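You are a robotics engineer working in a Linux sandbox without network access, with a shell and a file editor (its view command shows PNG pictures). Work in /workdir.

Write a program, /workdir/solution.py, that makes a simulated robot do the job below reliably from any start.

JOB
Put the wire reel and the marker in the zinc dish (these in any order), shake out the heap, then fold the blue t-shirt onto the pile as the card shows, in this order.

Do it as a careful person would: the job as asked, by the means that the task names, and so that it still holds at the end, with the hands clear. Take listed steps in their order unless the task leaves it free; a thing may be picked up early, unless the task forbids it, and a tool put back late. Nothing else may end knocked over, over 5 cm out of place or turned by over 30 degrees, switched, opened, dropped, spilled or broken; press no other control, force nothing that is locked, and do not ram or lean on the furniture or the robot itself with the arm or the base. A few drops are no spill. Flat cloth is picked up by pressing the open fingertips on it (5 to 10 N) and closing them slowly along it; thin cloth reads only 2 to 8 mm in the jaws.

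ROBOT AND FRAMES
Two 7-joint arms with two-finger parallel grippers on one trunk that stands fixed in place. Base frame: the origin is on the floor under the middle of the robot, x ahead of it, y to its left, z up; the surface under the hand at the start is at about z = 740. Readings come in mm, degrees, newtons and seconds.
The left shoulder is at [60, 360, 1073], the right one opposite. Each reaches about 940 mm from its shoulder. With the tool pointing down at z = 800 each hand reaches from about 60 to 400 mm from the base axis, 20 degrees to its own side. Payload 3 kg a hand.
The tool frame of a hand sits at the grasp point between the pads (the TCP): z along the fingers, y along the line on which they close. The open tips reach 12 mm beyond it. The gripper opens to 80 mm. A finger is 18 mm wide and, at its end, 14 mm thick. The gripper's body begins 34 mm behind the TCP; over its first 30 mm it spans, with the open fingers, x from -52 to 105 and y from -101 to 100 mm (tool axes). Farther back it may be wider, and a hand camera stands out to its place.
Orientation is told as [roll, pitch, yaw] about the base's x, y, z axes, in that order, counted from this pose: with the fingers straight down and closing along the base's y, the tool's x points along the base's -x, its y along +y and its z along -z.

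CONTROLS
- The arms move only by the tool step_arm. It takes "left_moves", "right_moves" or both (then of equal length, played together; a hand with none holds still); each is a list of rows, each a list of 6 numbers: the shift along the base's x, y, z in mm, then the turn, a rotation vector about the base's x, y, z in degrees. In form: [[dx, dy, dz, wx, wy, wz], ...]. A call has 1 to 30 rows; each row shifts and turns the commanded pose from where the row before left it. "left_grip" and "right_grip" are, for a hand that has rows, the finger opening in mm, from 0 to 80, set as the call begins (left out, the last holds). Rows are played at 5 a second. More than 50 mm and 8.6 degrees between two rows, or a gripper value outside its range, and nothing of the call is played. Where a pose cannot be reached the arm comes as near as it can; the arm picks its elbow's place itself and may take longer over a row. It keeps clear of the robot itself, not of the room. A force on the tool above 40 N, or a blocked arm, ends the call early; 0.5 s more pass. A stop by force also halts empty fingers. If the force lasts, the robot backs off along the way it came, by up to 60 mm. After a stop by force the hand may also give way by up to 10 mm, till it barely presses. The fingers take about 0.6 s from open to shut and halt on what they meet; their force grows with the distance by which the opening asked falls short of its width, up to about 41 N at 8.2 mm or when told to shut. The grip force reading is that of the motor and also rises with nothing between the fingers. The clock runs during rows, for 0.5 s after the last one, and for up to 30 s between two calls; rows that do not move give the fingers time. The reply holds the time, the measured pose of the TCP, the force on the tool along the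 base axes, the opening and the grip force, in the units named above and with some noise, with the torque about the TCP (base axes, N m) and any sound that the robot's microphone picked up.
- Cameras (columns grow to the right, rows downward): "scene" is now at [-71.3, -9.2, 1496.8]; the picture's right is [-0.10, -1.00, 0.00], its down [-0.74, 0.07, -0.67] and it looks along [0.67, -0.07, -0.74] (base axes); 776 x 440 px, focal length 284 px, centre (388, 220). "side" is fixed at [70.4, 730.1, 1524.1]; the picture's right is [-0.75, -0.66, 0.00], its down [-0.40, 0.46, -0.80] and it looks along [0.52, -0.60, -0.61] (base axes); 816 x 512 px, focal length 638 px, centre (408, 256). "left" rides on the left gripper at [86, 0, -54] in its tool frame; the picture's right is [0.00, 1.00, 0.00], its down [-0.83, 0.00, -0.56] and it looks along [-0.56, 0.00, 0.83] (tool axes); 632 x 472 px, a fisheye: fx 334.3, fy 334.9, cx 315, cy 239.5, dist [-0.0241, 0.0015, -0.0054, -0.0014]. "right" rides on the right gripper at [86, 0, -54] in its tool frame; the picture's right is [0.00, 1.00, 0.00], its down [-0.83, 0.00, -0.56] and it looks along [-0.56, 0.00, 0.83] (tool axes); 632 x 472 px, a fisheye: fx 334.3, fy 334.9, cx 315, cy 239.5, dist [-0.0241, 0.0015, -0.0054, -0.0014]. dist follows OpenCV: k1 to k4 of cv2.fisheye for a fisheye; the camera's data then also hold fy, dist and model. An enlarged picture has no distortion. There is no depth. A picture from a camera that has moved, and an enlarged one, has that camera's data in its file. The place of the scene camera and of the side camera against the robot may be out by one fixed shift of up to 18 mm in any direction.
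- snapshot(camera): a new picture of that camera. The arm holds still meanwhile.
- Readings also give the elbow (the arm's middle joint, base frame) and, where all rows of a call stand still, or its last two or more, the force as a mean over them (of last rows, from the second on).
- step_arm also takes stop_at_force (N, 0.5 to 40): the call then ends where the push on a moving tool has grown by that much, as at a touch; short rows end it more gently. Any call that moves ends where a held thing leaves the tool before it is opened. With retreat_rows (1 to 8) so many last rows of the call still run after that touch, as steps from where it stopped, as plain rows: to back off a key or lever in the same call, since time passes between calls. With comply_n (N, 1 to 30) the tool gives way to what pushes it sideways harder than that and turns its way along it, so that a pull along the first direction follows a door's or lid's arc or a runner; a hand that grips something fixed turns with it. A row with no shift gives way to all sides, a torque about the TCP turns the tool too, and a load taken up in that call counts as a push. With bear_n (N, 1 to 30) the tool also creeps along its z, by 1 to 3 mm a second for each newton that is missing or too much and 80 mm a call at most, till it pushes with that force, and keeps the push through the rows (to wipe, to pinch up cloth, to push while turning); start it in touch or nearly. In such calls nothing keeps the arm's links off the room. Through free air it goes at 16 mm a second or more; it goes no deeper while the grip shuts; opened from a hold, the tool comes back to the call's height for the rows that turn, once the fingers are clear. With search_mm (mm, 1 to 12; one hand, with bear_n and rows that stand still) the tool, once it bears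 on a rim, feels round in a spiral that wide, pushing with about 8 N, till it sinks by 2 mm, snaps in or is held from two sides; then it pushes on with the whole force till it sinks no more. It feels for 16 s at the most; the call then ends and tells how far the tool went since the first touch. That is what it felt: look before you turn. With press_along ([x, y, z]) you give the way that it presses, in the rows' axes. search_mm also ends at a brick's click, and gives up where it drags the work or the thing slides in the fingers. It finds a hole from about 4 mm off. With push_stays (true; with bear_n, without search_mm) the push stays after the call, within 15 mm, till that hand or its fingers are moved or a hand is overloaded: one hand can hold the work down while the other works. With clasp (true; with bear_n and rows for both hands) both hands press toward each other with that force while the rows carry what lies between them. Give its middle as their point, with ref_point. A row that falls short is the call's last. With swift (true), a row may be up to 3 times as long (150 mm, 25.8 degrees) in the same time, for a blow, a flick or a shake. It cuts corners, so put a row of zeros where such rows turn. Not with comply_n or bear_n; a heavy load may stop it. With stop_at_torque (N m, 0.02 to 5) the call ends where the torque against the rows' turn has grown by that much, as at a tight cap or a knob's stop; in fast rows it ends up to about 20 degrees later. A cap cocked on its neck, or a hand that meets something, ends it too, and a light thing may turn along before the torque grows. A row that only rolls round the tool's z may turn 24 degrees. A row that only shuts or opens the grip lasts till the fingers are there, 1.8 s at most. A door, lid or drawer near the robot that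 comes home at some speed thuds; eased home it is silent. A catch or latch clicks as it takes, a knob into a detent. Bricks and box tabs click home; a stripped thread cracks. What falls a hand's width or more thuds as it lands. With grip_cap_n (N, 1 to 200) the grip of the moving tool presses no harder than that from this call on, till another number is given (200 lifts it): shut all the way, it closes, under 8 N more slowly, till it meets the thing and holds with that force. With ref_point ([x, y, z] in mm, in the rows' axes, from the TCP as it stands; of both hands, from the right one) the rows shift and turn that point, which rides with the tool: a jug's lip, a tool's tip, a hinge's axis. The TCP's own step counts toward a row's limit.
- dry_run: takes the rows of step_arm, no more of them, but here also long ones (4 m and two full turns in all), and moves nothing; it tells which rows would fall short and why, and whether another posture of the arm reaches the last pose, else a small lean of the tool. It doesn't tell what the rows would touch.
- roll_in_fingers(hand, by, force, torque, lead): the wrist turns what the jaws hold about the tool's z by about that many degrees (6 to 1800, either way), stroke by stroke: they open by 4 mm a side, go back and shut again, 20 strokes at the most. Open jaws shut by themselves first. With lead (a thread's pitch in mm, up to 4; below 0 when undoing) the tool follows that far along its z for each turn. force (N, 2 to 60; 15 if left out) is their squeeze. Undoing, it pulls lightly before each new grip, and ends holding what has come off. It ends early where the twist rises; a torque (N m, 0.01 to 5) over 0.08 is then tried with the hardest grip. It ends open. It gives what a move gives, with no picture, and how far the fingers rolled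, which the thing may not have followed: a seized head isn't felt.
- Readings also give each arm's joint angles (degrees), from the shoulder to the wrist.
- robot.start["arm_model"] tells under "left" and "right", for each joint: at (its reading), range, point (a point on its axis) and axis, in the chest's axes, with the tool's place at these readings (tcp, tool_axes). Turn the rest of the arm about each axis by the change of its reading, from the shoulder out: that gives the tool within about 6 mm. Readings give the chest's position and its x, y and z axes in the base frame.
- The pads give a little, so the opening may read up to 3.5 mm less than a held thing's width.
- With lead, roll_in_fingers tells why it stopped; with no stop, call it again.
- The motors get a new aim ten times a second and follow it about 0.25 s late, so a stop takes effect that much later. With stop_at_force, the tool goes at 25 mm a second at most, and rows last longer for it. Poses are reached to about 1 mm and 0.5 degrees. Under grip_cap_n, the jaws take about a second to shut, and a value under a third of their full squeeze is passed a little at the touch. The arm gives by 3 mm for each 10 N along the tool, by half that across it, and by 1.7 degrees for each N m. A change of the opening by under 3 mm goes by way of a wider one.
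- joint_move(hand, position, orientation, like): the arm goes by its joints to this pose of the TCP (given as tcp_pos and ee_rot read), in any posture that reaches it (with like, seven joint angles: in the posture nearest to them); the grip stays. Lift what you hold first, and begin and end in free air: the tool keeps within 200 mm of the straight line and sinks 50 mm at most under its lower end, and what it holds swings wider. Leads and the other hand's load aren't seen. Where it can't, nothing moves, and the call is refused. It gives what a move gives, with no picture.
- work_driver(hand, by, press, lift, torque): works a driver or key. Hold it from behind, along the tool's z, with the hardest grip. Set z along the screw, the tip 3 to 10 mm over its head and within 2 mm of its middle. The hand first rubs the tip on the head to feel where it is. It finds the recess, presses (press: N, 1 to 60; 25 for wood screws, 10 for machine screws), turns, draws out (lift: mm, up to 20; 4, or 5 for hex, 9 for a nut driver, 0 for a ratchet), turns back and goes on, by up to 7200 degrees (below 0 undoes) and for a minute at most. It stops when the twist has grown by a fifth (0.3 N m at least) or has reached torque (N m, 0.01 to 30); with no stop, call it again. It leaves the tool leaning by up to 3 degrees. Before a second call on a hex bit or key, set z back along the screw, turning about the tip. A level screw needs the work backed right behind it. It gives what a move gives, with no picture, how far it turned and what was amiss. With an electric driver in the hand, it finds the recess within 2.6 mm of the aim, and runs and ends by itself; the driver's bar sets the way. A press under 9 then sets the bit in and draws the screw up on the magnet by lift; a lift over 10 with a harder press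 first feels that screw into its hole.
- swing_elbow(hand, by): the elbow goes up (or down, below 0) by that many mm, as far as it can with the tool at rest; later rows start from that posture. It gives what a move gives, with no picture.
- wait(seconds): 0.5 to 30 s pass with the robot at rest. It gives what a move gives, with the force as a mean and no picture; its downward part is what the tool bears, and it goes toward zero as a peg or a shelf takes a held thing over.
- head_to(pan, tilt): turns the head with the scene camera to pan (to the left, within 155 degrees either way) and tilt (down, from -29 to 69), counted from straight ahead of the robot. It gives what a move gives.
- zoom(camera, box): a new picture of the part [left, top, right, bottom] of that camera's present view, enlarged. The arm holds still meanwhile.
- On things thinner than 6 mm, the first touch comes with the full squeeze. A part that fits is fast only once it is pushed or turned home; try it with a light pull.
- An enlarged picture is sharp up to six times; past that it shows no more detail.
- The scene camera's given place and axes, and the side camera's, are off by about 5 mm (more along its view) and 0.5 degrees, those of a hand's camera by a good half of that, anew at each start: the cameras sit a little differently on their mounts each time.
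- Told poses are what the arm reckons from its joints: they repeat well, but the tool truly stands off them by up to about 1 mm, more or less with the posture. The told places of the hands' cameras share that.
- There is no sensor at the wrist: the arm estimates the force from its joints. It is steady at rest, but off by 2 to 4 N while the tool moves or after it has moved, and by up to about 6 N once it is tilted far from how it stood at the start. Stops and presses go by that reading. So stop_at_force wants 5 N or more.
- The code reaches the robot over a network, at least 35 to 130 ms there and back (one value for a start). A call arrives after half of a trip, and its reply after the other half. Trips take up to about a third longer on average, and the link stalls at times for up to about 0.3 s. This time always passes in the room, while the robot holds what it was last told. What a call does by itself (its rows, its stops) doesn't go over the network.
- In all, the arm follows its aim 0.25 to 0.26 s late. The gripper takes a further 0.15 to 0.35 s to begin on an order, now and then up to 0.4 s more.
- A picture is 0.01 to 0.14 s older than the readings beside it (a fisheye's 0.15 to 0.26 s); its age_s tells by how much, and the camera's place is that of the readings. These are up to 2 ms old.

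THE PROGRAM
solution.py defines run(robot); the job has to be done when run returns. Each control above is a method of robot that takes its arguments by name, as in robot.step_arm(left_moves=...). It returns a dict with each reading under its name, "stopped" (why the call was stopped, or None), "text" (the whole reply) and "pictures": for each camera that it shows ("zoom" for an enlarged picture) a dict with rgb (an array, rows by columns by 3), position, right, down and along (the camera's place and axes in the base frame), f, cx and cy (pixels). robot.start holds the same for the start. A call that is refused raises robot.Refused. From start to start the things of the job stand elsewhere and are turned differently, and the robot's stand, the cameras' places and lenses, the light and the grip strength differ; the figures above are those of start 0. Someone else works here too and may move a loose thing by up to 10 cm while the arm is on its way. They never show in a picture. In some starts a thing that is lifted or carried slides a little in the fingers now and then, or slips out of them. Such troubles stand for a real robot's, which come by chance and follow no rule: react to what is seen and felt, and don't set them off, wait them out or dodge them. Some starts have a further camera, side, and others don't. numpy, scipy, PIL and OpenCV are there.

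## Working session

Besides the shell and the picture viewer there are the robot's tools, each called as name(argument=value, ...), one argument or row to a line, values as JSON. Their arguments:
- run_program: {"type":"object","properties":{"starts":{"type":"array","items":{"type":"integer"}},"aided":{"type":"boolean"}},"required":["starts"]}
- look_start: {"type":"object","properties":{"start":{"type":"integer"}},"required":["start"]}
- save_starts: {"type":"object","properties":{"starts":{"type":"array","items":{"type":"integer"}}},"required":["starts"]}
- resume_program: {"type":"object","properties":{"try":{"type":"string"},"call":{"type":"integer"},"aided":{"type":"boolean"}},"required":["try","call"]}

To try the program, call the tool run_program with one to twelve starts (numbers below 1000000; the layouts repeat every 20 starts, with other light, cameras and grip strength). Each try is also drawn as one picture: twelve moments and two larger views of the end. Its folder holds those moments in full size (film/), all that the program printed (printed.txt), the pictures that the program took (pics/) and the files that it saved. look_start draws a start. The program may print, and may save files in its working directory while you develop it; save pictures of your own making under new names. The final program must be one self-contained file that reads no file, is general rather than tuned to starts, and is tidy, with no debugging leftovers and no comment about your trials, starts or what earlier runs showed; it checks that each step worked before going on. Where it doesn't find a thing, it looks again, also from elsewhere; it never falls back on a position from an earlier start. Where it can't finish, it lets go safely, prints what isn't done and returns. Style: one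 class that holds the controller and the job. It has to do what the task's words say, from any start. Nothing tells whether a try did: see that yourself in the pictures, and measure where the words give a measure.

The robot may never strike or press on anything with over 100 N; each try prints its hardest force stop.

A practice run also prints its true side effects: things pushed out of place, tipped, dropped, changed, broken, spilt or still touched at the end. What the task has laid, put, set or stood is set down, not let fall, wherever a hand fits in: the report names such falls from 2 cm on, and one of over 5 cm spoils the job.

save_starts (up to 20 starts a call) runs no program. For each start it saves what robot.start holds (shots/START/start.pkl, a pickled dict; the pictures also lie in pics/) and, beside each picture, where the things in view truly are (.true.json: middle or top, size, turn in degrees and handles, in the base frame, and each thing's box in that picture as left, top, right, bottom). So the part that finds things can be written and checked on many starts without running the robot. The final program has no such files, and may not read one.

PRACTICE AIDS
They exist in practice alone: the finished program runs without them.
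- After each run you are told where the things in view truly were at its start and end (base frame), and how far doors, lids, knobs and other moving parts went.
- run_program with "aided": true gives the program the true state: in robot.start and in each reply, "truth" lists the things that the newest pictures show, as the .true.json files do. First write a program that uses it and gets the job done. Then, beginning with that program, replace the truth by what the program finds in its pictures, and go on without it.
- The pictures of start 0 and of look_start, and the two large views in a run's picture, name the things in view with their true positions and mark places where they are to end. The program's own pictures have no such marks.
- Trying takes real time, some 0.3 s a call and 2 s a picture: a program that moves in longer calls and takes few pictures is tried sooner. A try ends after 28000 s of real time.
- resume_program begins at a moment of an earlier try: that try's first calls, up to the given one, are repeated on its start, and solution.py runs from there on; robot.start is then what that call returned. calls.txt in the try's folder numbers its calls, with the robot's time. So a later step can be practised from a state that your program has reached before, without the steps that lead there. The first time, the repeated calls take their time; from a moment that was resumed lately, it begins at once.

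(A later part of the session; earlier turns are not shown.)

```bash
cd /workdir/dev; cat p/a_head.py p/b_motion.py
```

```text
"""Clears the table, shakes out the blue t-shirt and folds it onto the pile.

Lengths are in mm and angles in degrees, in the base frame. A hand's pose is the vector
[x, y, z, yaw, lean_x, lean_y]: the tool turned by yaw about the vertical, and its fingers
then leant that many degrees toward +x and +y. Places on the shirt are (u, v): across from
its middle, and down from the neck points.
"""
from itertools import combinations

import cv2
import numpy as np
from scipy import ndimage, optimize
from scipy.spatial.transform import Rotation

HANDS = ('left', 'right')
SIDE = {'left': 1, 'right': -1}
OTHER = {'left': 'right', 'right': 'left'}
SHOULDER = {hand: np.array([60., 360. * side, 1073.]) for hand, side in SIDE.items()}
REST_JOINTS = [10, -33, 10, 100, 5, 113, 20]
SIDEWAYS_JOINTS = [0, 10, -10, 115, 95, 70, -115]
TABLE = 740.
TABLE_EDGE = 245.
UNDER_SHELF = 1430.
MAX_TABLE_LEAN = 28.
HANG_X, SPREAD_X = 600., 520.  # how far out one hand and two hands hold the shirt up

# The map of the table: cell size, and the place of every cell.
CELL = 2.5
CORNER = np.array([110., -1050.])
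GRID = np.stack(np.meshgrid(np.arange(CORNER[0], 1050, CELL), np.arange(CORNER[1], 600, CELL), indexing='ij'), -1)

# Half the outline of a t-shirt that lies flat, from the back of the neck to the hem.
HALF_SHIRT = np.array([(0, 22), (45, 16), (76, 0), (95, 18), (216, 70), (369, 188), (280, 312), (245, 275), (245, 680)], float)
SHIRT = np.r_[HALF_SHIRT, HALF_SHIRT[:0:-1] * [-1, 1]]
SHIRT_LENGTH = 680.


class Failed(Exception):
    """A step could not be done."""


def unit(vector):
    return np.asarray(vector, float) / max(np.linalg.norm(vector), 1e-9)


def bearing(vector):
    return np.degrees(np.arctan2(vector[1], vector[0]))


def heading(angle):
    return np.array([np.cos(np.radians(angle)), np.sin(np.radians(angle))])


def wrap(angle, period=360.):
    return (angle + period / 2) % period - period / 2


def attitude(pose):
    return Rotation.from_rotvec([pose[5], -pose[4], 0], degrees=True) * Rotation.from_euler('z', pose[3], degrees=True)


def project(picture, points):
    """Pixels of points in a picture; NaN where they are out of view."""
    offset = np.asarray(points, float) - picture['position']
    x, y, z = (offset @ np.asarray(picture[axis], float) for axis in ('right', 'down', 'along'))
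    radius = np.hypot(x, y) + 1e-9
    angle = np.arctan2(radius, z)
    if 'dist' in picture:
        spread = angle * np.polyval([*picture['dist'][::-1], 1], angle ** 2)
    else:
        spread = np.tan(angle)
    column = picture['cx'] + picture['f'] * spread * x / radius
    row = picture['cy'] + picture.get('fy', picture['f']) * spread * y / radius
    rows, columns = picture['rgb'].shape[:2]
    seen = (angle < 1.02) & (column >= 0) & (column <= columns - 1) & (row >= 0) & (row <= rows - 1)
    return np.where(seen[..., None], np.stack([column, row], -1), np.nan)


def sample(picture, points):
    """Colours of a grid of points, and how far to trust each: not at all out of view or behind the open fingers."""
    pixels = np.nan_to_num(project(picture, points), nan=-9).astype(np.float32)
    rows, columns = picture['rgb'].shape[:2]
    margin = np.minimum(pixels, [columns, rows] - pixels).min(-1)
    if 'dist' in picture:
        across, down = np.moveaxis(pixels - [picture['cx'], picture['cy']], -1, 0)
        between = np.minimum(0.31 * picture['f'] - np.abs(across), 0.58 * picture['f'] - down)
        margin = np.minimum(margin, np.maximum(0.24 * picture['f'] - down, between))
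    colours = cv2.remap(picture['rgb'], pixels[..., 0], pixels[..., 1], cv2.INTER_LINEAR)
    return colours.astype(np.float32), np.clip(margin / 20, 0, 1)


def at_height(points, z):
    return np.concatenate([points, np.full(points.shape[:-1] + (1,), z)], -1)


def tint(colours, channel, blur=1.):
    """Log ratio of the green (1) or blue (2) channel to the red one."""
    colours = cv2.GaussianBlur(colours, (0, 0), blur) + 3
    return np.log(colours[..., channel] / colours[..., 0])


def to_cells(points):
    return (np.asarray(points, float) - CORNER) / CELL


def lookup(field, points):
    return ndimage.map_coordinates(field, np.moveaxis(to_cells(points), -1, 0), order=1, mode='nearest')


def region(polygon):
    """The map's cells inside a polygon."""
    mask = np.zeros(GRID.shape[:2], np.uint8)
    cv2.fillPoly(mask, [np.round(to_cells(polygon)[:, ::-1] * 8).astype(np.int32)], 1, shift=3)
    return mask > 0


def depth_inside(mask):
    """Distance of every cell from the mask's edge, negative outside."""
    inside, outside = (cv2.distanceTransform(m.astype(np.uint8), cv2.DIST_L2, 5) for m in (mask, ~mask))
    return CELL * np.where(mask, inside - 0.5, 0.5 - outside)


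def blobs(mask):
    """The connected parts of a mask, largest first."""
    labels, count = ndimage.label(mask)
    sizes = np.bincount(labels.ravel())[1:]
    return [labels == k + 1 for k in np.argsort(-sizes)[:6]]


def resample(polygon, step):
    """Evenly spaced points round a closed polygon."""
    ring = np.r_[polygon, polygon[:1]]
    along = np.r_[0, np.cumsum(np.linalg.norm(np.diff(ring, axis=0), axis=1))]
    marks = np.linspace(0, along[-1], max(8, int(along[-1] / step)), endpoint=False)
    return np.stack([np.interp(marks, along, ring[:, k]) for k in (0, 1)], 1)


def outline(mask, step=5.):
    """Points round a mask, anticlockwise."""
    contours = cv2.findContours(mask.astype(np.uint8), cv2.RETR_EXTERNAL, cv2.CHAIN_APPROX_NONE)[0]
    points = max(contours, key=len)[:, 0, ::-1] * CELL + CORNER
    points = resample(ndimage.gaussian_filter1d(points, 1.5, axis=0, mode='wrap'), step)
    return points if cv2.contourArea(points.astype(np.float32), True) > 0 else points[::-1]


def place(frame, points):
    """Table places of shirt places (u, v). A frame is x, y of the neck and the bearing from there to the hem."""
    return frame[:2] + np.asarray(points, float) @ [heading(frame[2] + 90), heading(frame[2])]


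def unplace(frame, points):
    return (np.asarray(points, float) - frame[:2]) @ np.transpose([heading(frame[2] + 90), heading(frame[2])])


def side_view(picture, top, width=210.):
    """Cloth that hangs from a point, seen on the upright plane through it: points, cloth mask, mask of what is in view."""
    across = heading(bearing(top - picture['position']) + 90)
    heights, offsets = np.meshgrid(np.arange(top[2] + 30, TABLE - 120, -3.), np.arange(-width, width, 3.), indexing='ij')
    points = np.dstack([top[:2] + offsets[..., None] * across, heights])
    colours, weight = sample(picture, points)
    seen = ndimage.binary_erosion(weight > 0, iterations=2, border_value=1)
    blue, bright = tint(colours, 2, 0.8), colours.mean(-1)
    core = seen & (np.abs(offsets) < width - 130) & (bright < np.percentile(bright[seen], 70))
    if core.sum() < 50:
        return points, np.zeros_like(seen), seen
    cloth, room = np.percentile(blue[core], 90), np.percentile(blue[seen], 25)
    darkness = np.log((np.median(bright[seen & (blue < room + 0.1)]) + 3) / (bright + 3))
    mask = seen & ((blue - room) / max(cloth - room, 0.4) + 0.45 * np.clip(darkness, -1, 0.8) > 0.6) & (bright < 205)
    parts = blobs(ndimage.binary_opening(mask)) or [mask]
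    mask = max(parts, key=lambda part: (part & core).sum())
    return points, ndimage.binary_fill_holes(mask), seen


def spikes(points, mask, seen):
    """Corners that stand out sideways from hanging cloth, each with how far it stands out."""
    found = []
    for flip in (1, -1):
        body, spots = mask[:, ::flip], points[:, ::flip]
        first = body.argmax(1)
        rows = np.arange(len(first))
        edge = np.where(body.any(1) & seen[:, ::flip][rows, np.maximum(first - 3, 0)], -3. * first, np.nan)
        edge = ndimage.gaussian_filter1d(ndimage.grey_closing(np.nan_to_num(edge, nan=-9e3), 21), 0.8)
        above, below = np.roll(edge, 11), np.roll(edge, -11)
        rise = np.where(np.minimum(above, below) > -3 * body.shape[1], edge - (above + below) / 2, 0)
        peak = (rise == ndimage.maximum_filter1d(rise, 25)) & (rise > 6) & (edge > below + 2) & (edge > above + 2)
        found += [(spots[row, first[row]], rise[row]) for row in rows[peak] if 11 <= row < len(rows) - 11]
    return found


def lowest(points, mask, seen):
    """The lowest point of hanging cloth."""
    rows = np.flatnonzero(mask.any(1))[-3:]
    if not len(rows):
        raise Failed('the hanging shirt is not in sight')
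    return points[rows][mask[rows]].mean(0)


def print_mask(colours, cloth):
    """Where the light print shows on the dark cloth."""
    red = cv2.GaussianBlur(colours[..., 0], (0, 0), 1.)
    around = ndimage.median_filter(red[::4, ::4], 9).repeat(4, 0).repeat(4, 1)[:red.shape[0], :red.shape[1]]
    return ndimage.binary_erosion(cloth, iterations=5) & (red > 1.5 * around + 8)


def fit_shirt(mask, guess, part=lambda u, v: v >= 0):
    """The frame in which a part of the flat shirt's outline fits the mask best, and how far off that part is then."""
    depth = depth_inside(mask)
    rim = resample(SHIRT, 8.)
    rim = rim[part(*rim.T)]

    def misses(frame):
        points = place(frame, rim)
        return np.where(points[:, 0] > TABLE_EDGE + 8, lookup(depth, points), 5.)

    starts = [guess + [dx, dy, turn] for dx in (-25, 25) for dy in (-40, 0, 40) for turn in (-10, 0, 10)]
    best = min((optimize.least_squares(misses, start, loss='cauchy', f_scale=5., x_scale=[1, 1, 0.2], max_nfev=30)
                for start in starts), key=lambda result: result.cost)
    return best.x, np.percentile(np.abs(best.fun), 80)


def meet(rays):
    """The point nearest to some rays (origin, point on it), and its largest distance from them."""
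    planes = [np.eye(3) - np.outer(unit(point - origin), unit(point - origin)) for origin, point in rays]
    nearest = np.linalg.lstsq(sum(planes), sum(plane @ ray[0] for plane, ray in zip(planes, rays)), rcond=None)[0]
    return nearest, max(np.linalg.norm(plane @ (nearest - ray[0])) for plane, ray in zip(planes, rays))


class Job:
    """The controller and the job."""

    def __init__(self, robot):
        self.robot = robot
        self.now = dict(robot.start)
        self.lane = 0.  # y of the strip of table in which the shirt is worked on
        self.taken = GRID[..., 0] < TABLE_EDGE  # cells in which the shirt is not looked for

    # ---- moving ----

    def call(self, name, **arguments):
        reply = getattr(self.robot, name)(**arguments)
        self.now.update(reply)
        return reply

    def pose(self, hand):
        position = np.array(self.now[hand + '_tcp_pos'], float)
        turn = Rotation.from_euler('xyz', self.now[hand + '_ee_rot'], degrees=True)
        fingers = turn.apply([0, 0, -1])
        lean = unit(fingers[:2]) * np.degrees(np.arccos(np.clip(-fingers[2], -1, 1)))
        yaw = bearing((attitude([0, 0, 0, 0, *lean]).inv() * turn).apply([1, 0, 0]))
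        outward = bearing(position - SHOULDER[hand])
        return np.r_[position, outward + wrap(yaw - outward), lean]

    def opening(self, hand):
        return self.now[hand + '_gripper_width']

    @staticmethod
    def lean_needed(hand, position):
        """The least lean away from the shoulder (toward it, if negative) that leaves the wrist well in reach."""
        offset = position - SHOULDER[hand]
        leans = np.array(sorted(range(-40, 111, 2), key=abs), float)
        sin, cos = np.sin(np.radians(leans)), np.cos(np.radians(leans))
        span = np.hypot(np.hypot(*offset[:2]) - 210 * sin - 88 * cos, offset[2] + 210 * cos - 88 * sin)
        comfort = np.interp(leans, [0, MAX_TABLE_LEAN], [670, 706])
        return leans[np.argmin(np.maximum(0, np.maximum(span - comfort, 255 - span)))]

    def aim(self, hand, point, z, yaw=None, lean=None):
        """A pose at a point of the table's map and a height, leaning as asked or as the reach needs."""
        position = np.r_[point[:2], z]
        if lean is None:
            lean = self.lean_needed(hand, position)
        if np.ndim(lean) == 0:
            lean = lean * unit((position - SHOULDER[hand])[:2])
        return np.r_[position, self.pose(hand)[3] if yaw is None else yaw, lean]

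    def raised(self, hand, by):
        return self.pose(hand) + [0, 0, by, 0, 0, 0]

    def move(self, paths, step=100., grip=None, pause=0, **options):
        """Takes each hand through its poses in rows of at most step mm. Tells whether it went all the way."""
        paths = {hand: np.vstack([self.pose(hand), poses]) for hand, poses in paths.items()}
        if not {'bear_n', 'stop_at_force'} & set(options):
            options['swift'] = True
        turn_step = 22. if 'swift' in options else 7.5
        rows = {hand: [] for hand in paths}
        for leg in range(max(map(len, paths.values())) - 1):
            ends = {hand: path[np.minimum([leg, leg + 1], len(path) - 1)] for hand, path in paths.items()}
            count = max(max(np.linalg.norm((b - a)[:3]) / step, np.linalg.norm((b - a)[3:]) / turn_step) for a, b in ends.values())
            for hand, (a, b) in ends.items():
                poses = np.linspace(a, b, max(1, int(np.ceil(count))) + 1)
                rows[hand] += [[*(q - p)[:3], *(attitude(q) * attitude(p).inv()).as_rotvec(degrees=True)] for p, q in zip(poses, poses[1:])]
        for hand in paths:
            rows[hand] = np.array(rows[hand] + [[0] * 6] * pause).tolist()
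            width = grip.get(hand) if isinstance(grip, dict) else grip
            if width is not None:
                options[hand + '_grip'] = width
        for first in range(0, max(map(len, rows.values())), 30):
            if self.call('step_arm', **{hand + '_moves': rows[hand][first:first + 30] for hand in paths}, **options)['stopped']:
                return False
        return all(np.linalg.norm((self.pose(hand) - path[-1])[:3]) < 25 for hand, path in paths.items())

    def repose(self, hand, pose, joints):
        """Takes a hand to a pose through free air, with the arm in the posture nearest to some joint angles."""
        try:
            self.call('joint_move', hand=hand, position=pose[:3].tolist(), like=joints,
                      orientation=attitude(pose).as_euler('xyz', degrees=True).tolist())
        except self.robot.Refused:
            P('   refused')
            self.move({hand: [pose]})

    def carry(self, paths, step=100., **options):
        """A move during which the shirt has to stay in the hands that hold it."""
        holding = [hand for hand in HANDS if self.holds([hand])]
        if not self.move(paths, step, **options) or not self.holds(holding):
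            raise Failed('the shirt slipped out or the hand met something')

    def stand(self, hands, rows=1, grip=None, **options):
        """Rows without a shift, for the fingers or for bearing down."""
        for hand in hands:
            options[hand + '_moves'] = [[0] * 6] * rows
            if grip is not None:
                options[hand + '_grip'] = grip
        return self.call('step_arm', **options)

    def rest(self):
        """Brings both hands to where their cameras overlook the table."""
        goals = {hand: self.aim(hand, (330, self.lane + 210 * SIDE[hand]), 1400, 0, 0) for hand in HANDS}
        self.move({hand: [self.raised(hand, max(0, 880 - self.pose(hand)[2])), goals[hand]] for hand in HANDS}, 140, 80, pause=1)
        for hand in HANDS:
            if np.abs(np.subtract(self.now[hand + '_joint angles'], REST_JOINTS)).max() > 35:
                self.repose(hand, goals[hand], REST_JOINTS)

    # ---- seeing ----

    def snapshot(self, camera):
        return self.call('snapshot', camera=camera)['pictures'][camera]

    @staticmethod
    def top_view(pictures, z=TABLE + 3):
        """The table from above: its colours, and each cell's blueness from 0 (bare wood) to 1 (the shirts)."""
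        points = at_height(GRID, z)
        colours, blueness, total = 0, 0, 1e-12
        for picture in pictures:
            seen, weight = sample(picture, points)
            blue = tint(seen, 2)
            on_table = (weight > 0.5) & (GRID[..., 0] > 260) & (np.abs(GRID[..., 1] + 100) < 600)
            wood, shirt = np.percentile(blue[on_table], [25, 97])
            blue = (blue - wood) / max(shirt - wood, 0.6)
            weight = weight * (1000 / np.linalg.norm(points - picture['position'], axis=-1)) ** 12
            colours, blueness, total = colours + seen * weight[..., None], blueness + blue * weight, total + weight
        return (colours / total[..., None]).astype(np.float32), blueness / total

    def look(self, z=TABLE + 3):
        """The cells that the shirt covers."""
        self.rest()
        self.colours, blueness = self.top_view([self.snapshot(hand) for hand in HANDS], z)
        parts = blobs(ndimage.binary_opening((blueness > 0.7) & ~self.taken, iterations=2))
        if not parts:
            raise Failed('the shirt is not in sight')
        return ndimage.binary_fill_holes(parts[0])

    # ---- handling cloth ----

    @staticmethod
    def tip_drop(pose, opening):
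        """How far the lowest corner of the fingertips is under the TCP."""
        corners = [(x, y * (opening / 2 + 10), -12) for x in (-9, 9) for y in (-1, 1)]
        return -attitude(pose).apply(corners)[:, 2].min()

    def yaw_for(self, hand, point, closing, turn=0.):
        """The yaw that closes the fingers along a bearing and leaves the wrist room to turn further by turn."""
        outward = bearing(point[:2] - SHOULDER[hand][:2])
        yaws = outward + wrap(closing + np.array([90, -90]) - outward)
        return min(yaws, key=lambda yaw: max(abs(yaw - outward), 0.9 * abs(yaw + turn + 20 * SIDE[hand])))

    def pinch(self, poses, opening=44):
        """Presses the open fingertips on the cloth and shuts them. Tells whether every hand holds some."""
        paths = {}
        for hand, pose in poses.items():
            low = pose + [0, 0, self.tip_drop(pose, opening) + 8, 0, 0, 0]
            paths[hand] = [self.aim(hand, pose, max(low[2] + 70, 880), pose[3]), low + [0, 0, 30, 0, 0, 0], low]
        self.move(paths, 140, opening)
        self.stand(poses, 2, bear_n=7)
        self.stand(poses, 1, 0, bear_n=7)
        return self.holds(poses)

    def holds(self, hands):
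        return all(0.8 < self.opening(hand) < 27 for hand in hands)

    def let_go(self, hands, opening=40):
        """Opens the fingers and draws them out of the cloth."""
        self.stand(hands, 1, opening)
        self.move({hand: [self.aim(hand, self.pose(hand), self.pose(hand)[2] + 90)] for hand in hands})
```

```bash
cd /workdir/dev; cat p/d_unfold.py p/z_debug.py var.py air.py
```

```text
    # ---- shaking out ----

    def hang_pose(self, hand, z, turn=0.):
        point = np.array([HANG_X, self.lane])
        return self.aim(hand, point, z, bearing(point - SHOULDER[hand][:2]) + turn)

    @staticmethod
    def facing(point, angle, distance, lean=66.):
        """A pose that points at a point along a bearing. At this lean the hand's camera looks about level."""
        return np.r_[point[:2] - distance * heading(angle), point[2], angle, lean * heading(angle)]

    def side_picture(self, hand, z, angle):
        """A level picture of the hanging shirt by the free hand."""
        self.repose(hand, self.facing([HANG_X, self.lane, z + 55], -angle * SIDE[hand], 290), SIDEWAYS_JOINTS)
        return self.snapshot(hand)

    def shake(self, hands, by=90.):
        ends = {hand: self.aim(hand, self.pose(hand), self.pose(hand)[2] + by) for hand in hands}
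        self.carry({hand: [ends[hand], self.pose(hand)] * 2 for hand in hands}, 140)

    def grab_heap(self, hand):
        """Takes hold of the shirt anywhere."""
        for z in (850, 805, None, None):
            depth = depth_inside(self.look(z - 60 if z else TABLE))
            point = GRID[depth > 0.7 * depth.max()].mean(0)
            point = GRID[depth > 0.5 * depth.max()][np.linalg.norm(GRID[depth > 0.5 * depth.max()] - point, axis=1).argmin()]
            yaw = self.yaw_for(hand, point, 90)
            if z:
                self.move({hand: [self.aim(hand, point, 980, yaw), self.aim(hand, point, z, yaw)]}, 120, 80)
                self.stand([hand], 1, 0)
            else:
                self.pinch({hand: self.aim(hand, point, TABLE, yaw)}, 70)
            if self.holds([hand]):
                return
        raise Failed('the shirt could not be picked up')

    def take_lowest(self, holder):
        """Passes the hanging shirt to the other hand by its lowest point, which is a sleeve or a corner of the hem."""
        taker = OTHER[holder]
        waiting = self.aim(taker, (520, self.lane + 330 * SIDE[taker]), 1080, -60 * SIDE[taker])
        self.carry({holder: [self.aim(holder, self.pose(holder), max(1000, self.pose(holder)[2])), self.hang_pose(holder, 1500)],
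                    taker: [waiting]}, grip={taker: 80})
        for _ in range(3):
            bottom = lowest(*side_view(self.snapshot('scene'), self.pose(holder)[:3]))
            if bottom[2] < 930 and self.pose(holder)[2] < 1600:
                self.carry({holder: [self.hang_pose(holder, 1640)]})
                bottom = lowest(*side_view(self.snapshot('scene'), self.pose(holder)[:3]))
            pictures = [self.side_picture(taker, max(bottom[2] - 50, 835), angle) for angle in (108, 70)]
            bottom = meet([(picture['position'], lowest(*side_view(picture, self.pose(holder)[:3]))) for picture in pictures])[0]
            bottom = np.r_[np.clip(bottom[:2], self.pose(holder)[:2] - 140, self.pose(holder)[:2] + 140), max(bottom[2] + 28, 880)]
            angle = -80 * SIDE[taker]
            self.carry({taker: [self.facing(bottom, angle, 130, 72), self.facing(bottom, angle, -12, 72)]})
            self.stand([taker], 1, 0)
            if self.holds([taker]):
                break
            self.move({taker: [self.facing(bottom, angle, 200, 72)]}, grip=80)
        else:
            raise Failed('the lowest point of the shirt could not be grasped')
        aside = bottom[:2] + [-20, 240 * SIDE[holder]]
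        self.carry({holder: [self.aim(holder, aside, max(bottom[2] + 60, 960))]})
        self.stand([holder], 1, 80)
        self.carry({holder: [self.aim(holder, aside + [-100, 70 * SIDE[holder]], 1080)] * 2,
                    taker: [self.hang_pose(taker, 1200), self.hang_pose(taker, 1600)]})
        self.shake([taker], -110)
        return taker

    def find_neck(self, holder):
        """The lower of the collar's two corners, where they stand out of the shirt that hangs by a sleeve."""
        top = self.pose(holder)[:3]
        pictures = [self.snapshot('scene')] + [self.side_picture(OTHER[holder], top[2] - 300, angle) for angle in (115, 88, 60)]
        sightings = [(picture['position'], point, rise) for picture in pictures
                     for point, rise in spikes(*side_view(picture, top)) if 200 < top[2] - point[2] < 520 and rise < 45]
        found = [(rise, point) for _, point, rise in sightings if rise > 11]
        for first, second in combinations(sightings, 2):
            if first[0] is not second[0]:
                point, miss = meet([first[:2], second[:2]])
                if miss < 13:
                    found.append((first[2] + second[2] + 15 - miss, point))
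        found = [(score + 0.12 * (top[2] - point[2]), point) for score, point in found
                 if 240 < top[2] - point[2] < 490 and 25 < np.linalg.norm((point - top)[:2]) < 170]
        return max(found, key=lambda candidate: candidate[0])[1] if found else None

    def take_neck(self, holder):
        """Grasps the collar with the free hand, turning the hanging shirt till it can. Gives the span held, or None."""
        taker, turned = OTHER[holder], 0.
        self.carry({holder: [self.hang_pose(holder, 1410)]}, 60)
        for _ in range(4):
            point, top = self.find_neck(holder), self.pose(holder)[:3]
            off = 70. if point is None else wrap(-80 * SIDE[taker] - bearing(top - point))
            if point is not None and abs(off) < 66:
                angle = -80 * SIDE[taker] - np.clip(off, -30, 30)
                self.repose(taker, self.facing(point, angle, 130, 70), SIDEWAYS_JOINTS)
                self.carry({taker: [self.facing(point, angle, -18, 70)]}, 50)
                self.stand([taker], 1, 0)
                if self.holds([taker]):
                    return np.linalg.norm(point - top)
                self.move({taker: [self.facing(point, angle, 170, 70)]}, grip=80)
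                continue
            before, turned = turned, np.clip(wrap(turned + off), -130, 130)
            if abs(turned - before) < 30:
                turned = -before
            self.carry({holder: [self.hang_pose(holder, 1470, before), self.hang_pose(holder, 1470, turned), self.hang_pose(holder, 1410, turned)]})
        return None

    def spread(self, span, z=UNDER_SHELF):
        """Holds the shirt up between the hands, square to the robot."""
        left, right = (self.pose(hand) for hand in HANDS)
        turn = wrap(90 - bearing(left - right)) if np.linalg.norm((left - right)[:2]) > 200 else 0.
        paths = {}
        for hand, pose in zip(HANDS, (left, right)):
            yaw = SIDE[hand] * np.clip(SIDE[hand] * (pose[3] + turn), -110, 10)
            paths[hand] = [self.aim(hand, pose, pose[2] + 110) if pose[2] < 850 else pose,
                           self.aim(hand, (SPREAD_X, self.lane + SIDE[hand] * span / 2), z, yaw)]
        self.carry(paths)

    def front_view(self):
        left, right = (self.pose(hand)[:3] for hand in HANDS)
        picture = self.snapshot('scene')
        points, mask, _ = side_view(picture, (left + right) / 2, (left - right)[1] / 2 + 70)
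        return points, mask, sample(picture, points)[0]

    def tighten(self, widest):
        """Widens the hold by as much as the upper edge sags."""
        for _ in range(3):
            points, mask, _ = self.front_view()
            span, middle = self.pose('left')[1] - self.pose('right')[1], mask.shape[1] // 2
            sag = self.pose('left')[2] - np.median(points[mask[:, middle - 15:middle + 15].argmax(0), 0, 2]) - 15
            wider = min(widest, np.hypot(span, 2 * max(sag, 0)))
            if wider < span + 6:
                return
            self.spread(wider)

    def lay(self, length, start, end, lead=0.45, surface=TABLE, hover=22.):
        """Lays the hanging shirt down from its lower end on, the hands going from x = start to x = end, at first faster than they sink."""
        def at(x, z):
            return {hand: self.aim(hand, (x, self.pose(hand)[1]), z) for hand in HANDS}

        top = min(surface + length + 25, UNDER_SHELF)
        for hand in HANDS:
            start = min(start, SHOULDER[hand][0] + np.sqrt(915 ** 2 - (top - SHOULDER[hand][2]) ** 2 - (self.pose(hand)[1] - SHOULDER[hand][1]) ** 2))
        self.carry({hand: [pose] for hand, pose in at(start, top).items()}, 70, pause=2)
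        way = [at(start + (end - start) * (t + lead * t * (1 - t)), top + (surface + hover - top) * t) for t in np.linspace(0, 1, 15)[1:]]
        self.carry({hand: [poses[hand] for poses in way] for hand in HANDS}, 120)

    def pinch_pair(self, points, closings):
        """Pinches the lying shirt with both hands, each at its point and closing along its bearing."""
        turn = wrap(90 - bearing(points['left'] - points['right']))
        poses = {hand: self.aim(hand, points[hand], TABLE, self.yaw_for(hand, points[hand], closings[hand], turn)) for hand in HANDS}
        if self.pinch(poses):
            return True
        self.let_go(HANDS)
        return False

    def swap_hands(self):
        """Turns the shirt half round: lays the held edge down pointing away from the robot and takes it up the other way."""
        span = self.pose('left')[1] - self.pose('right')[1]
        ends = {'left': np.array([285., 0]), 'right': np.array([285 + min(span, 450), 0])}
        turns = [(30, -60, 1300), (65, -130, 1080), (80, -110, 900), (90, 0, TABLE + 22)]
        middle, half = (ends['left'] + ends['right']) / 2, (ends['right'] - ends['left'])[0] / 2
        self.carry({hand: [self.aim(hand, middle + [0, y] + SIDE[hand] * half * heading(90 + turn), z, self.pose(hand)[3] + turn)
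                           for turn, y, z in turns] for hand in HANDS}, 70)
        self.let_go(HANDS)
        self.rest()
        if not self.pinch_pair({hand: ends[OTHER[hand]] for hand in HANDS}, {'left': 45, 'right': -45}):
            raise Failed('the hem could not be taken up again')
        self.carry({hand: [self.aim(hand, middle + SIDE[hand] * half * heading(turn), z, self.pose(hand)[3] + turn)
                           for turn, z in ((0, 880), (45, 1150))] for hand in HANDS})
        self.spread(span)

    def open_by_collar(self):
        """Shakes the shirt out and lays it down by its upper edge, so that the hem comes to lie open at the far side."""
        self.call('head_to', pan=0, tilt=25)
        if self.holds(HANDS):
            self.let_go(['left'], 80)
        holder = next((hand for hand in HANDS if self.holds([hand])), None)
        if holder is None:
            holder = self.first
            self.grab_heap(holder)
        for _ in range(5):
            holder = self.take_lowest(holder)
            span = self.take_neck(holder)
            if span:
                break
        else:
            raise Failed('the collar was not found')
        self.spread(span - 10)
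        self.shake(HANDS)
        self.lay(720, 900, 290, 0.7, hover=50)
        self.let_go(HANDS)
        return self.open_by_hem

    def open_by_hem(self):
        """Lays the shirt down by the corners of its hem, print up, so that the collar comes to lie open at the far side."""
        for inset in (20, 32, 26):
            mask = self.look()
            rim = outline(mask)
            corners = {hand: rim[np.argmax(rim @ [1, 0.7 * SIDE[hand]])] for hand in HANDS}
            inward = {hand: unit(GRID[mask & (np.linalg.norm(GRID - corner, axis=-1) < 70)].mean(0) - corner) for hand, corner in corners.items()}
            points = {hand: corners[hand] + inset * inward[hand] for hand in HANDS}
            span = np.linalg.norm(points['left'] - points['right'])
            if not 220 < span < 520:
                raise Failed('the hem does not lie open')
            if self.pinch_pair(points, {hand: bearing(inward[hand]) for hand in HANDS}):
                break
        else:
            raise Failed('the hem could not be pinched')
        self.spread(span)
        self.tighten(465)
        self.shake(HANDS)
        _, mask, colours = self.front_view()
        if print_mask(colours, mask).sum() > 60:
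            self.swap_hands()
        if self.away:
            self.lay(520, 200, 920, 0.5, hover=45)
        else:
            self.lay(670, 900, 260, 0.6, hover=30)
        self.let_go(HANDS)
        return self.open_by_shoulders

    def open_by_shoulders(self):
        """Lays the shirt down by its shoulders, face down and with the collar toward the robot."""
        for inset in (14, 24, 19):
            mask = self.look()
            cells = GRID[mask]
            way = 1 if self.away else -1
            end = way * (way * cells[:, 0]).min()
            guess = np.array([end, cells[np.abs(cells[:, 0] - end) < 60, 1].mean(), 90 - 90 * way])
            frame, miss = fit_shirt(mask, guess, lambda u, v: (v < 70) | ((v > 290) & (v < 420)))
            points = {hand: place(frame, [way * SIDE[hand] * self.hold_u, np.interp(self.hold_u, *HALF_SHIRT[2:6].T) + inset]) for hand in HANDS}
            P('   collar', frame, miss, print_mask(self.colours, mask).sum())
            if self.pinch_pair(points, {hand: frame[2] - 23 * way * SIDE[hand] for hand in HANDS}):
                break
        else:
            raise Failed('the shoulders could not be pinched')
        self.spread(2 * self.hold_u)
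        self.shake(HANDS)
        self.snapshot('scene')
        below = np.interp(self.hold_u, *HALF_SHIRT[2:6].T) + inset
        self.lay(SHIRT_LENGTH - below, 940, 195 + below)
        self.let_go(HANDS)
        return None


import time
LOG=open('log.txt','w',buffering=1)
def P(*a): print(*[np.round(x).astype(int).tolist() if isinstance(x,np.ndarray) else round(x,2) if isinstance(x,float) else x for x in a],file=LOG)
class Spy:
    def __init__(s,robot): s.r=robot;s.start=robot.start;s.Refused=robot.Refused;s.t0=time.time();s.n=0;s.truth=robot.start.get('truth');s.last=None
    def __getattr__(s,name):
        def f(**k):
            import sys
            fr=sys._getframe(1);st=[]
            while fr and len(st)<3:
                if fr.f_code.co_name not in('call','move','stand','snapshot','<listcomp>','<dictcomp>','run','<module>','_run_code','_run_module_as_main'): st.append(fr.f_code.co_name)
                fr=fr.f_back
            o=getattr(s.r,name)(**k);s.n+=1
            hs=[h for h in HANDS if h+'_moves' in k or k.get('hand')==h];I=lambda v:','.join('%d'%round(x) for x in v)
            P(f"#{s.n} t{o.get('time_s',0):.1f}|{time.time()-s.t0:.0f} {'<'.join(st[:2])} {name if name!='step_arm' else len(k[hs[0]+'_moves'])} {k.get('camera','')}",*[f"{h[0]}:{I(o[h+'_tcp_pos'])} F{I(o[h+'_wrist_force'])} w{o[h+'_gripper_width']} r[{I(o[h+'_ee_rot'])}] q[{I(o[h+'_joint angles'])}]" for h in hs])
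            ex=[l for l in o['text'].split('\n') if l and not l.startswith(('time_s','left_','right_','chest','head','left joints','right joints','stops so far'))]
            if ex and name not in('snapshot','zoom'): P('     !',' / '.join(ex)[:330])
            if 'truth' in o:
                s.truth=o['truth'];t=s.thing('blue t-shirt')
                if t and name in('snapshot','zoom'):
                    line='     shirt %s top %d open %.2f'%(' '.join(I(c) for c in t['own_corners']+[t['neck']]),t['top_z'],t['lies_open'])
                    if line!=s.last: P(line)
                    s.last=line
            return o
        return f
    def thing(s,n):
        T=[t for t in s.truth or [] if t['name']==n]
        return max(T,key=lambda t:t.get('centre',[0,0,0])[2]) if T else None
KEY= {(499.0, 249.5, 1030.7): 0, (448.8, 271.8, 1087.0): 1, (506.9, 331.6, 1101.9): 2, (578.4, 385.8, 1023.1): 3, (621.3, 205.2, 1084.7): 4, (569.3, 308.7, 1121.0): 5, (551.1, 327.9, 1031.9): 6, (590.7, 363.0, 1112.5): 7, (521.2, 212.9, 1087.5): 8, (564.7, 184.4, 1059.9): 9, (568.5, 273.9, 1030.2): 10, (495.1, 258.2, 1093.9): 11, (565.1, 378.1, 1040.4): 12, (547.4, 276.5, 1068.7): 13, (500.9, 292.4, 1021.1): 14, (509.6, 236.5, 1030.5): 15, (647.3, 192.9, 1052.0): 16, (559.5, 334.2, 1101.4): 17, (486.9, 206.3, 1089.3): 18, (493.7, 294.0, 1099.3): 19}
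class Air(Job):
    def holds(s,hands): return all(s.opening(h)<20 for h in hands)
    def grab_heap(s,h): s.rest();s.move({h:[s.aim(h,(500,-50+s.lane),980,s.yaw_for(h,np.array([500,-50.]),90))]});s.stand([h],1,0)
    def look(s,z=0): s.rest();s.colours=np.zeros(GRID.shape[:2]+(3,),np.float32);return region(place(np.array(s.frames.pop(0),float),SHIRT))
    def find_neck(s,h):
        top=s.pose(h)[:3]
        for a in(115,88,60): s.side_picture(OTHER[h],top[2]-300,a)
        a,d=s.fins.pop(0);return top+np.r_[110*heading(a*SIDE[OTHER[h]]),-d]
    def tighten(s,w): s.spread(w)
    def snapshot(s,c): return Job.snapshot(s,c) if s.pics and s.now['time_s']<45 else dict(s.robot.start['pictures'][c],position=s.pose(c)[:3] if c!='scene' else np.array([-50,0,1540.]))
    def carry(s,paths,step=100.,**o):
        if not s.move(paths,step,**o): P('     ! FALSE',s.now['stopped'])
def run(robot):
    global lowest,print_mask,side_view
    st=KEY.get(tuple(robot.start['left_tcp_pos']),1);j=Air(Spy(robot));j.pics=st<4;j.first=HANDS[st%2];j.away=st%4>1;j.hold_u=190;j.lane=-70 if st==4 else 0
    lowest=lambda *a:np.array([600+(60,-60,0,30,0)[st],j.lane+(40,-40,0,60,0)[st],(930,1080,980,900,930)[st]],float);print_mask=lambda c,m:np.ones(100*(st!=2))
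    j.fins=[[(-60,330),(160,330)],[(-120,330),(40,450)],[(160,450)],[(-100,330),(90,330)],[(40,330)]][st]
    j.frames=[(100,j.lane,0),(250,j.lane,0) if j.away else (820,j.lane,180)];step=j.open_by_collar
    while step: step=step()
    j.rest()
```

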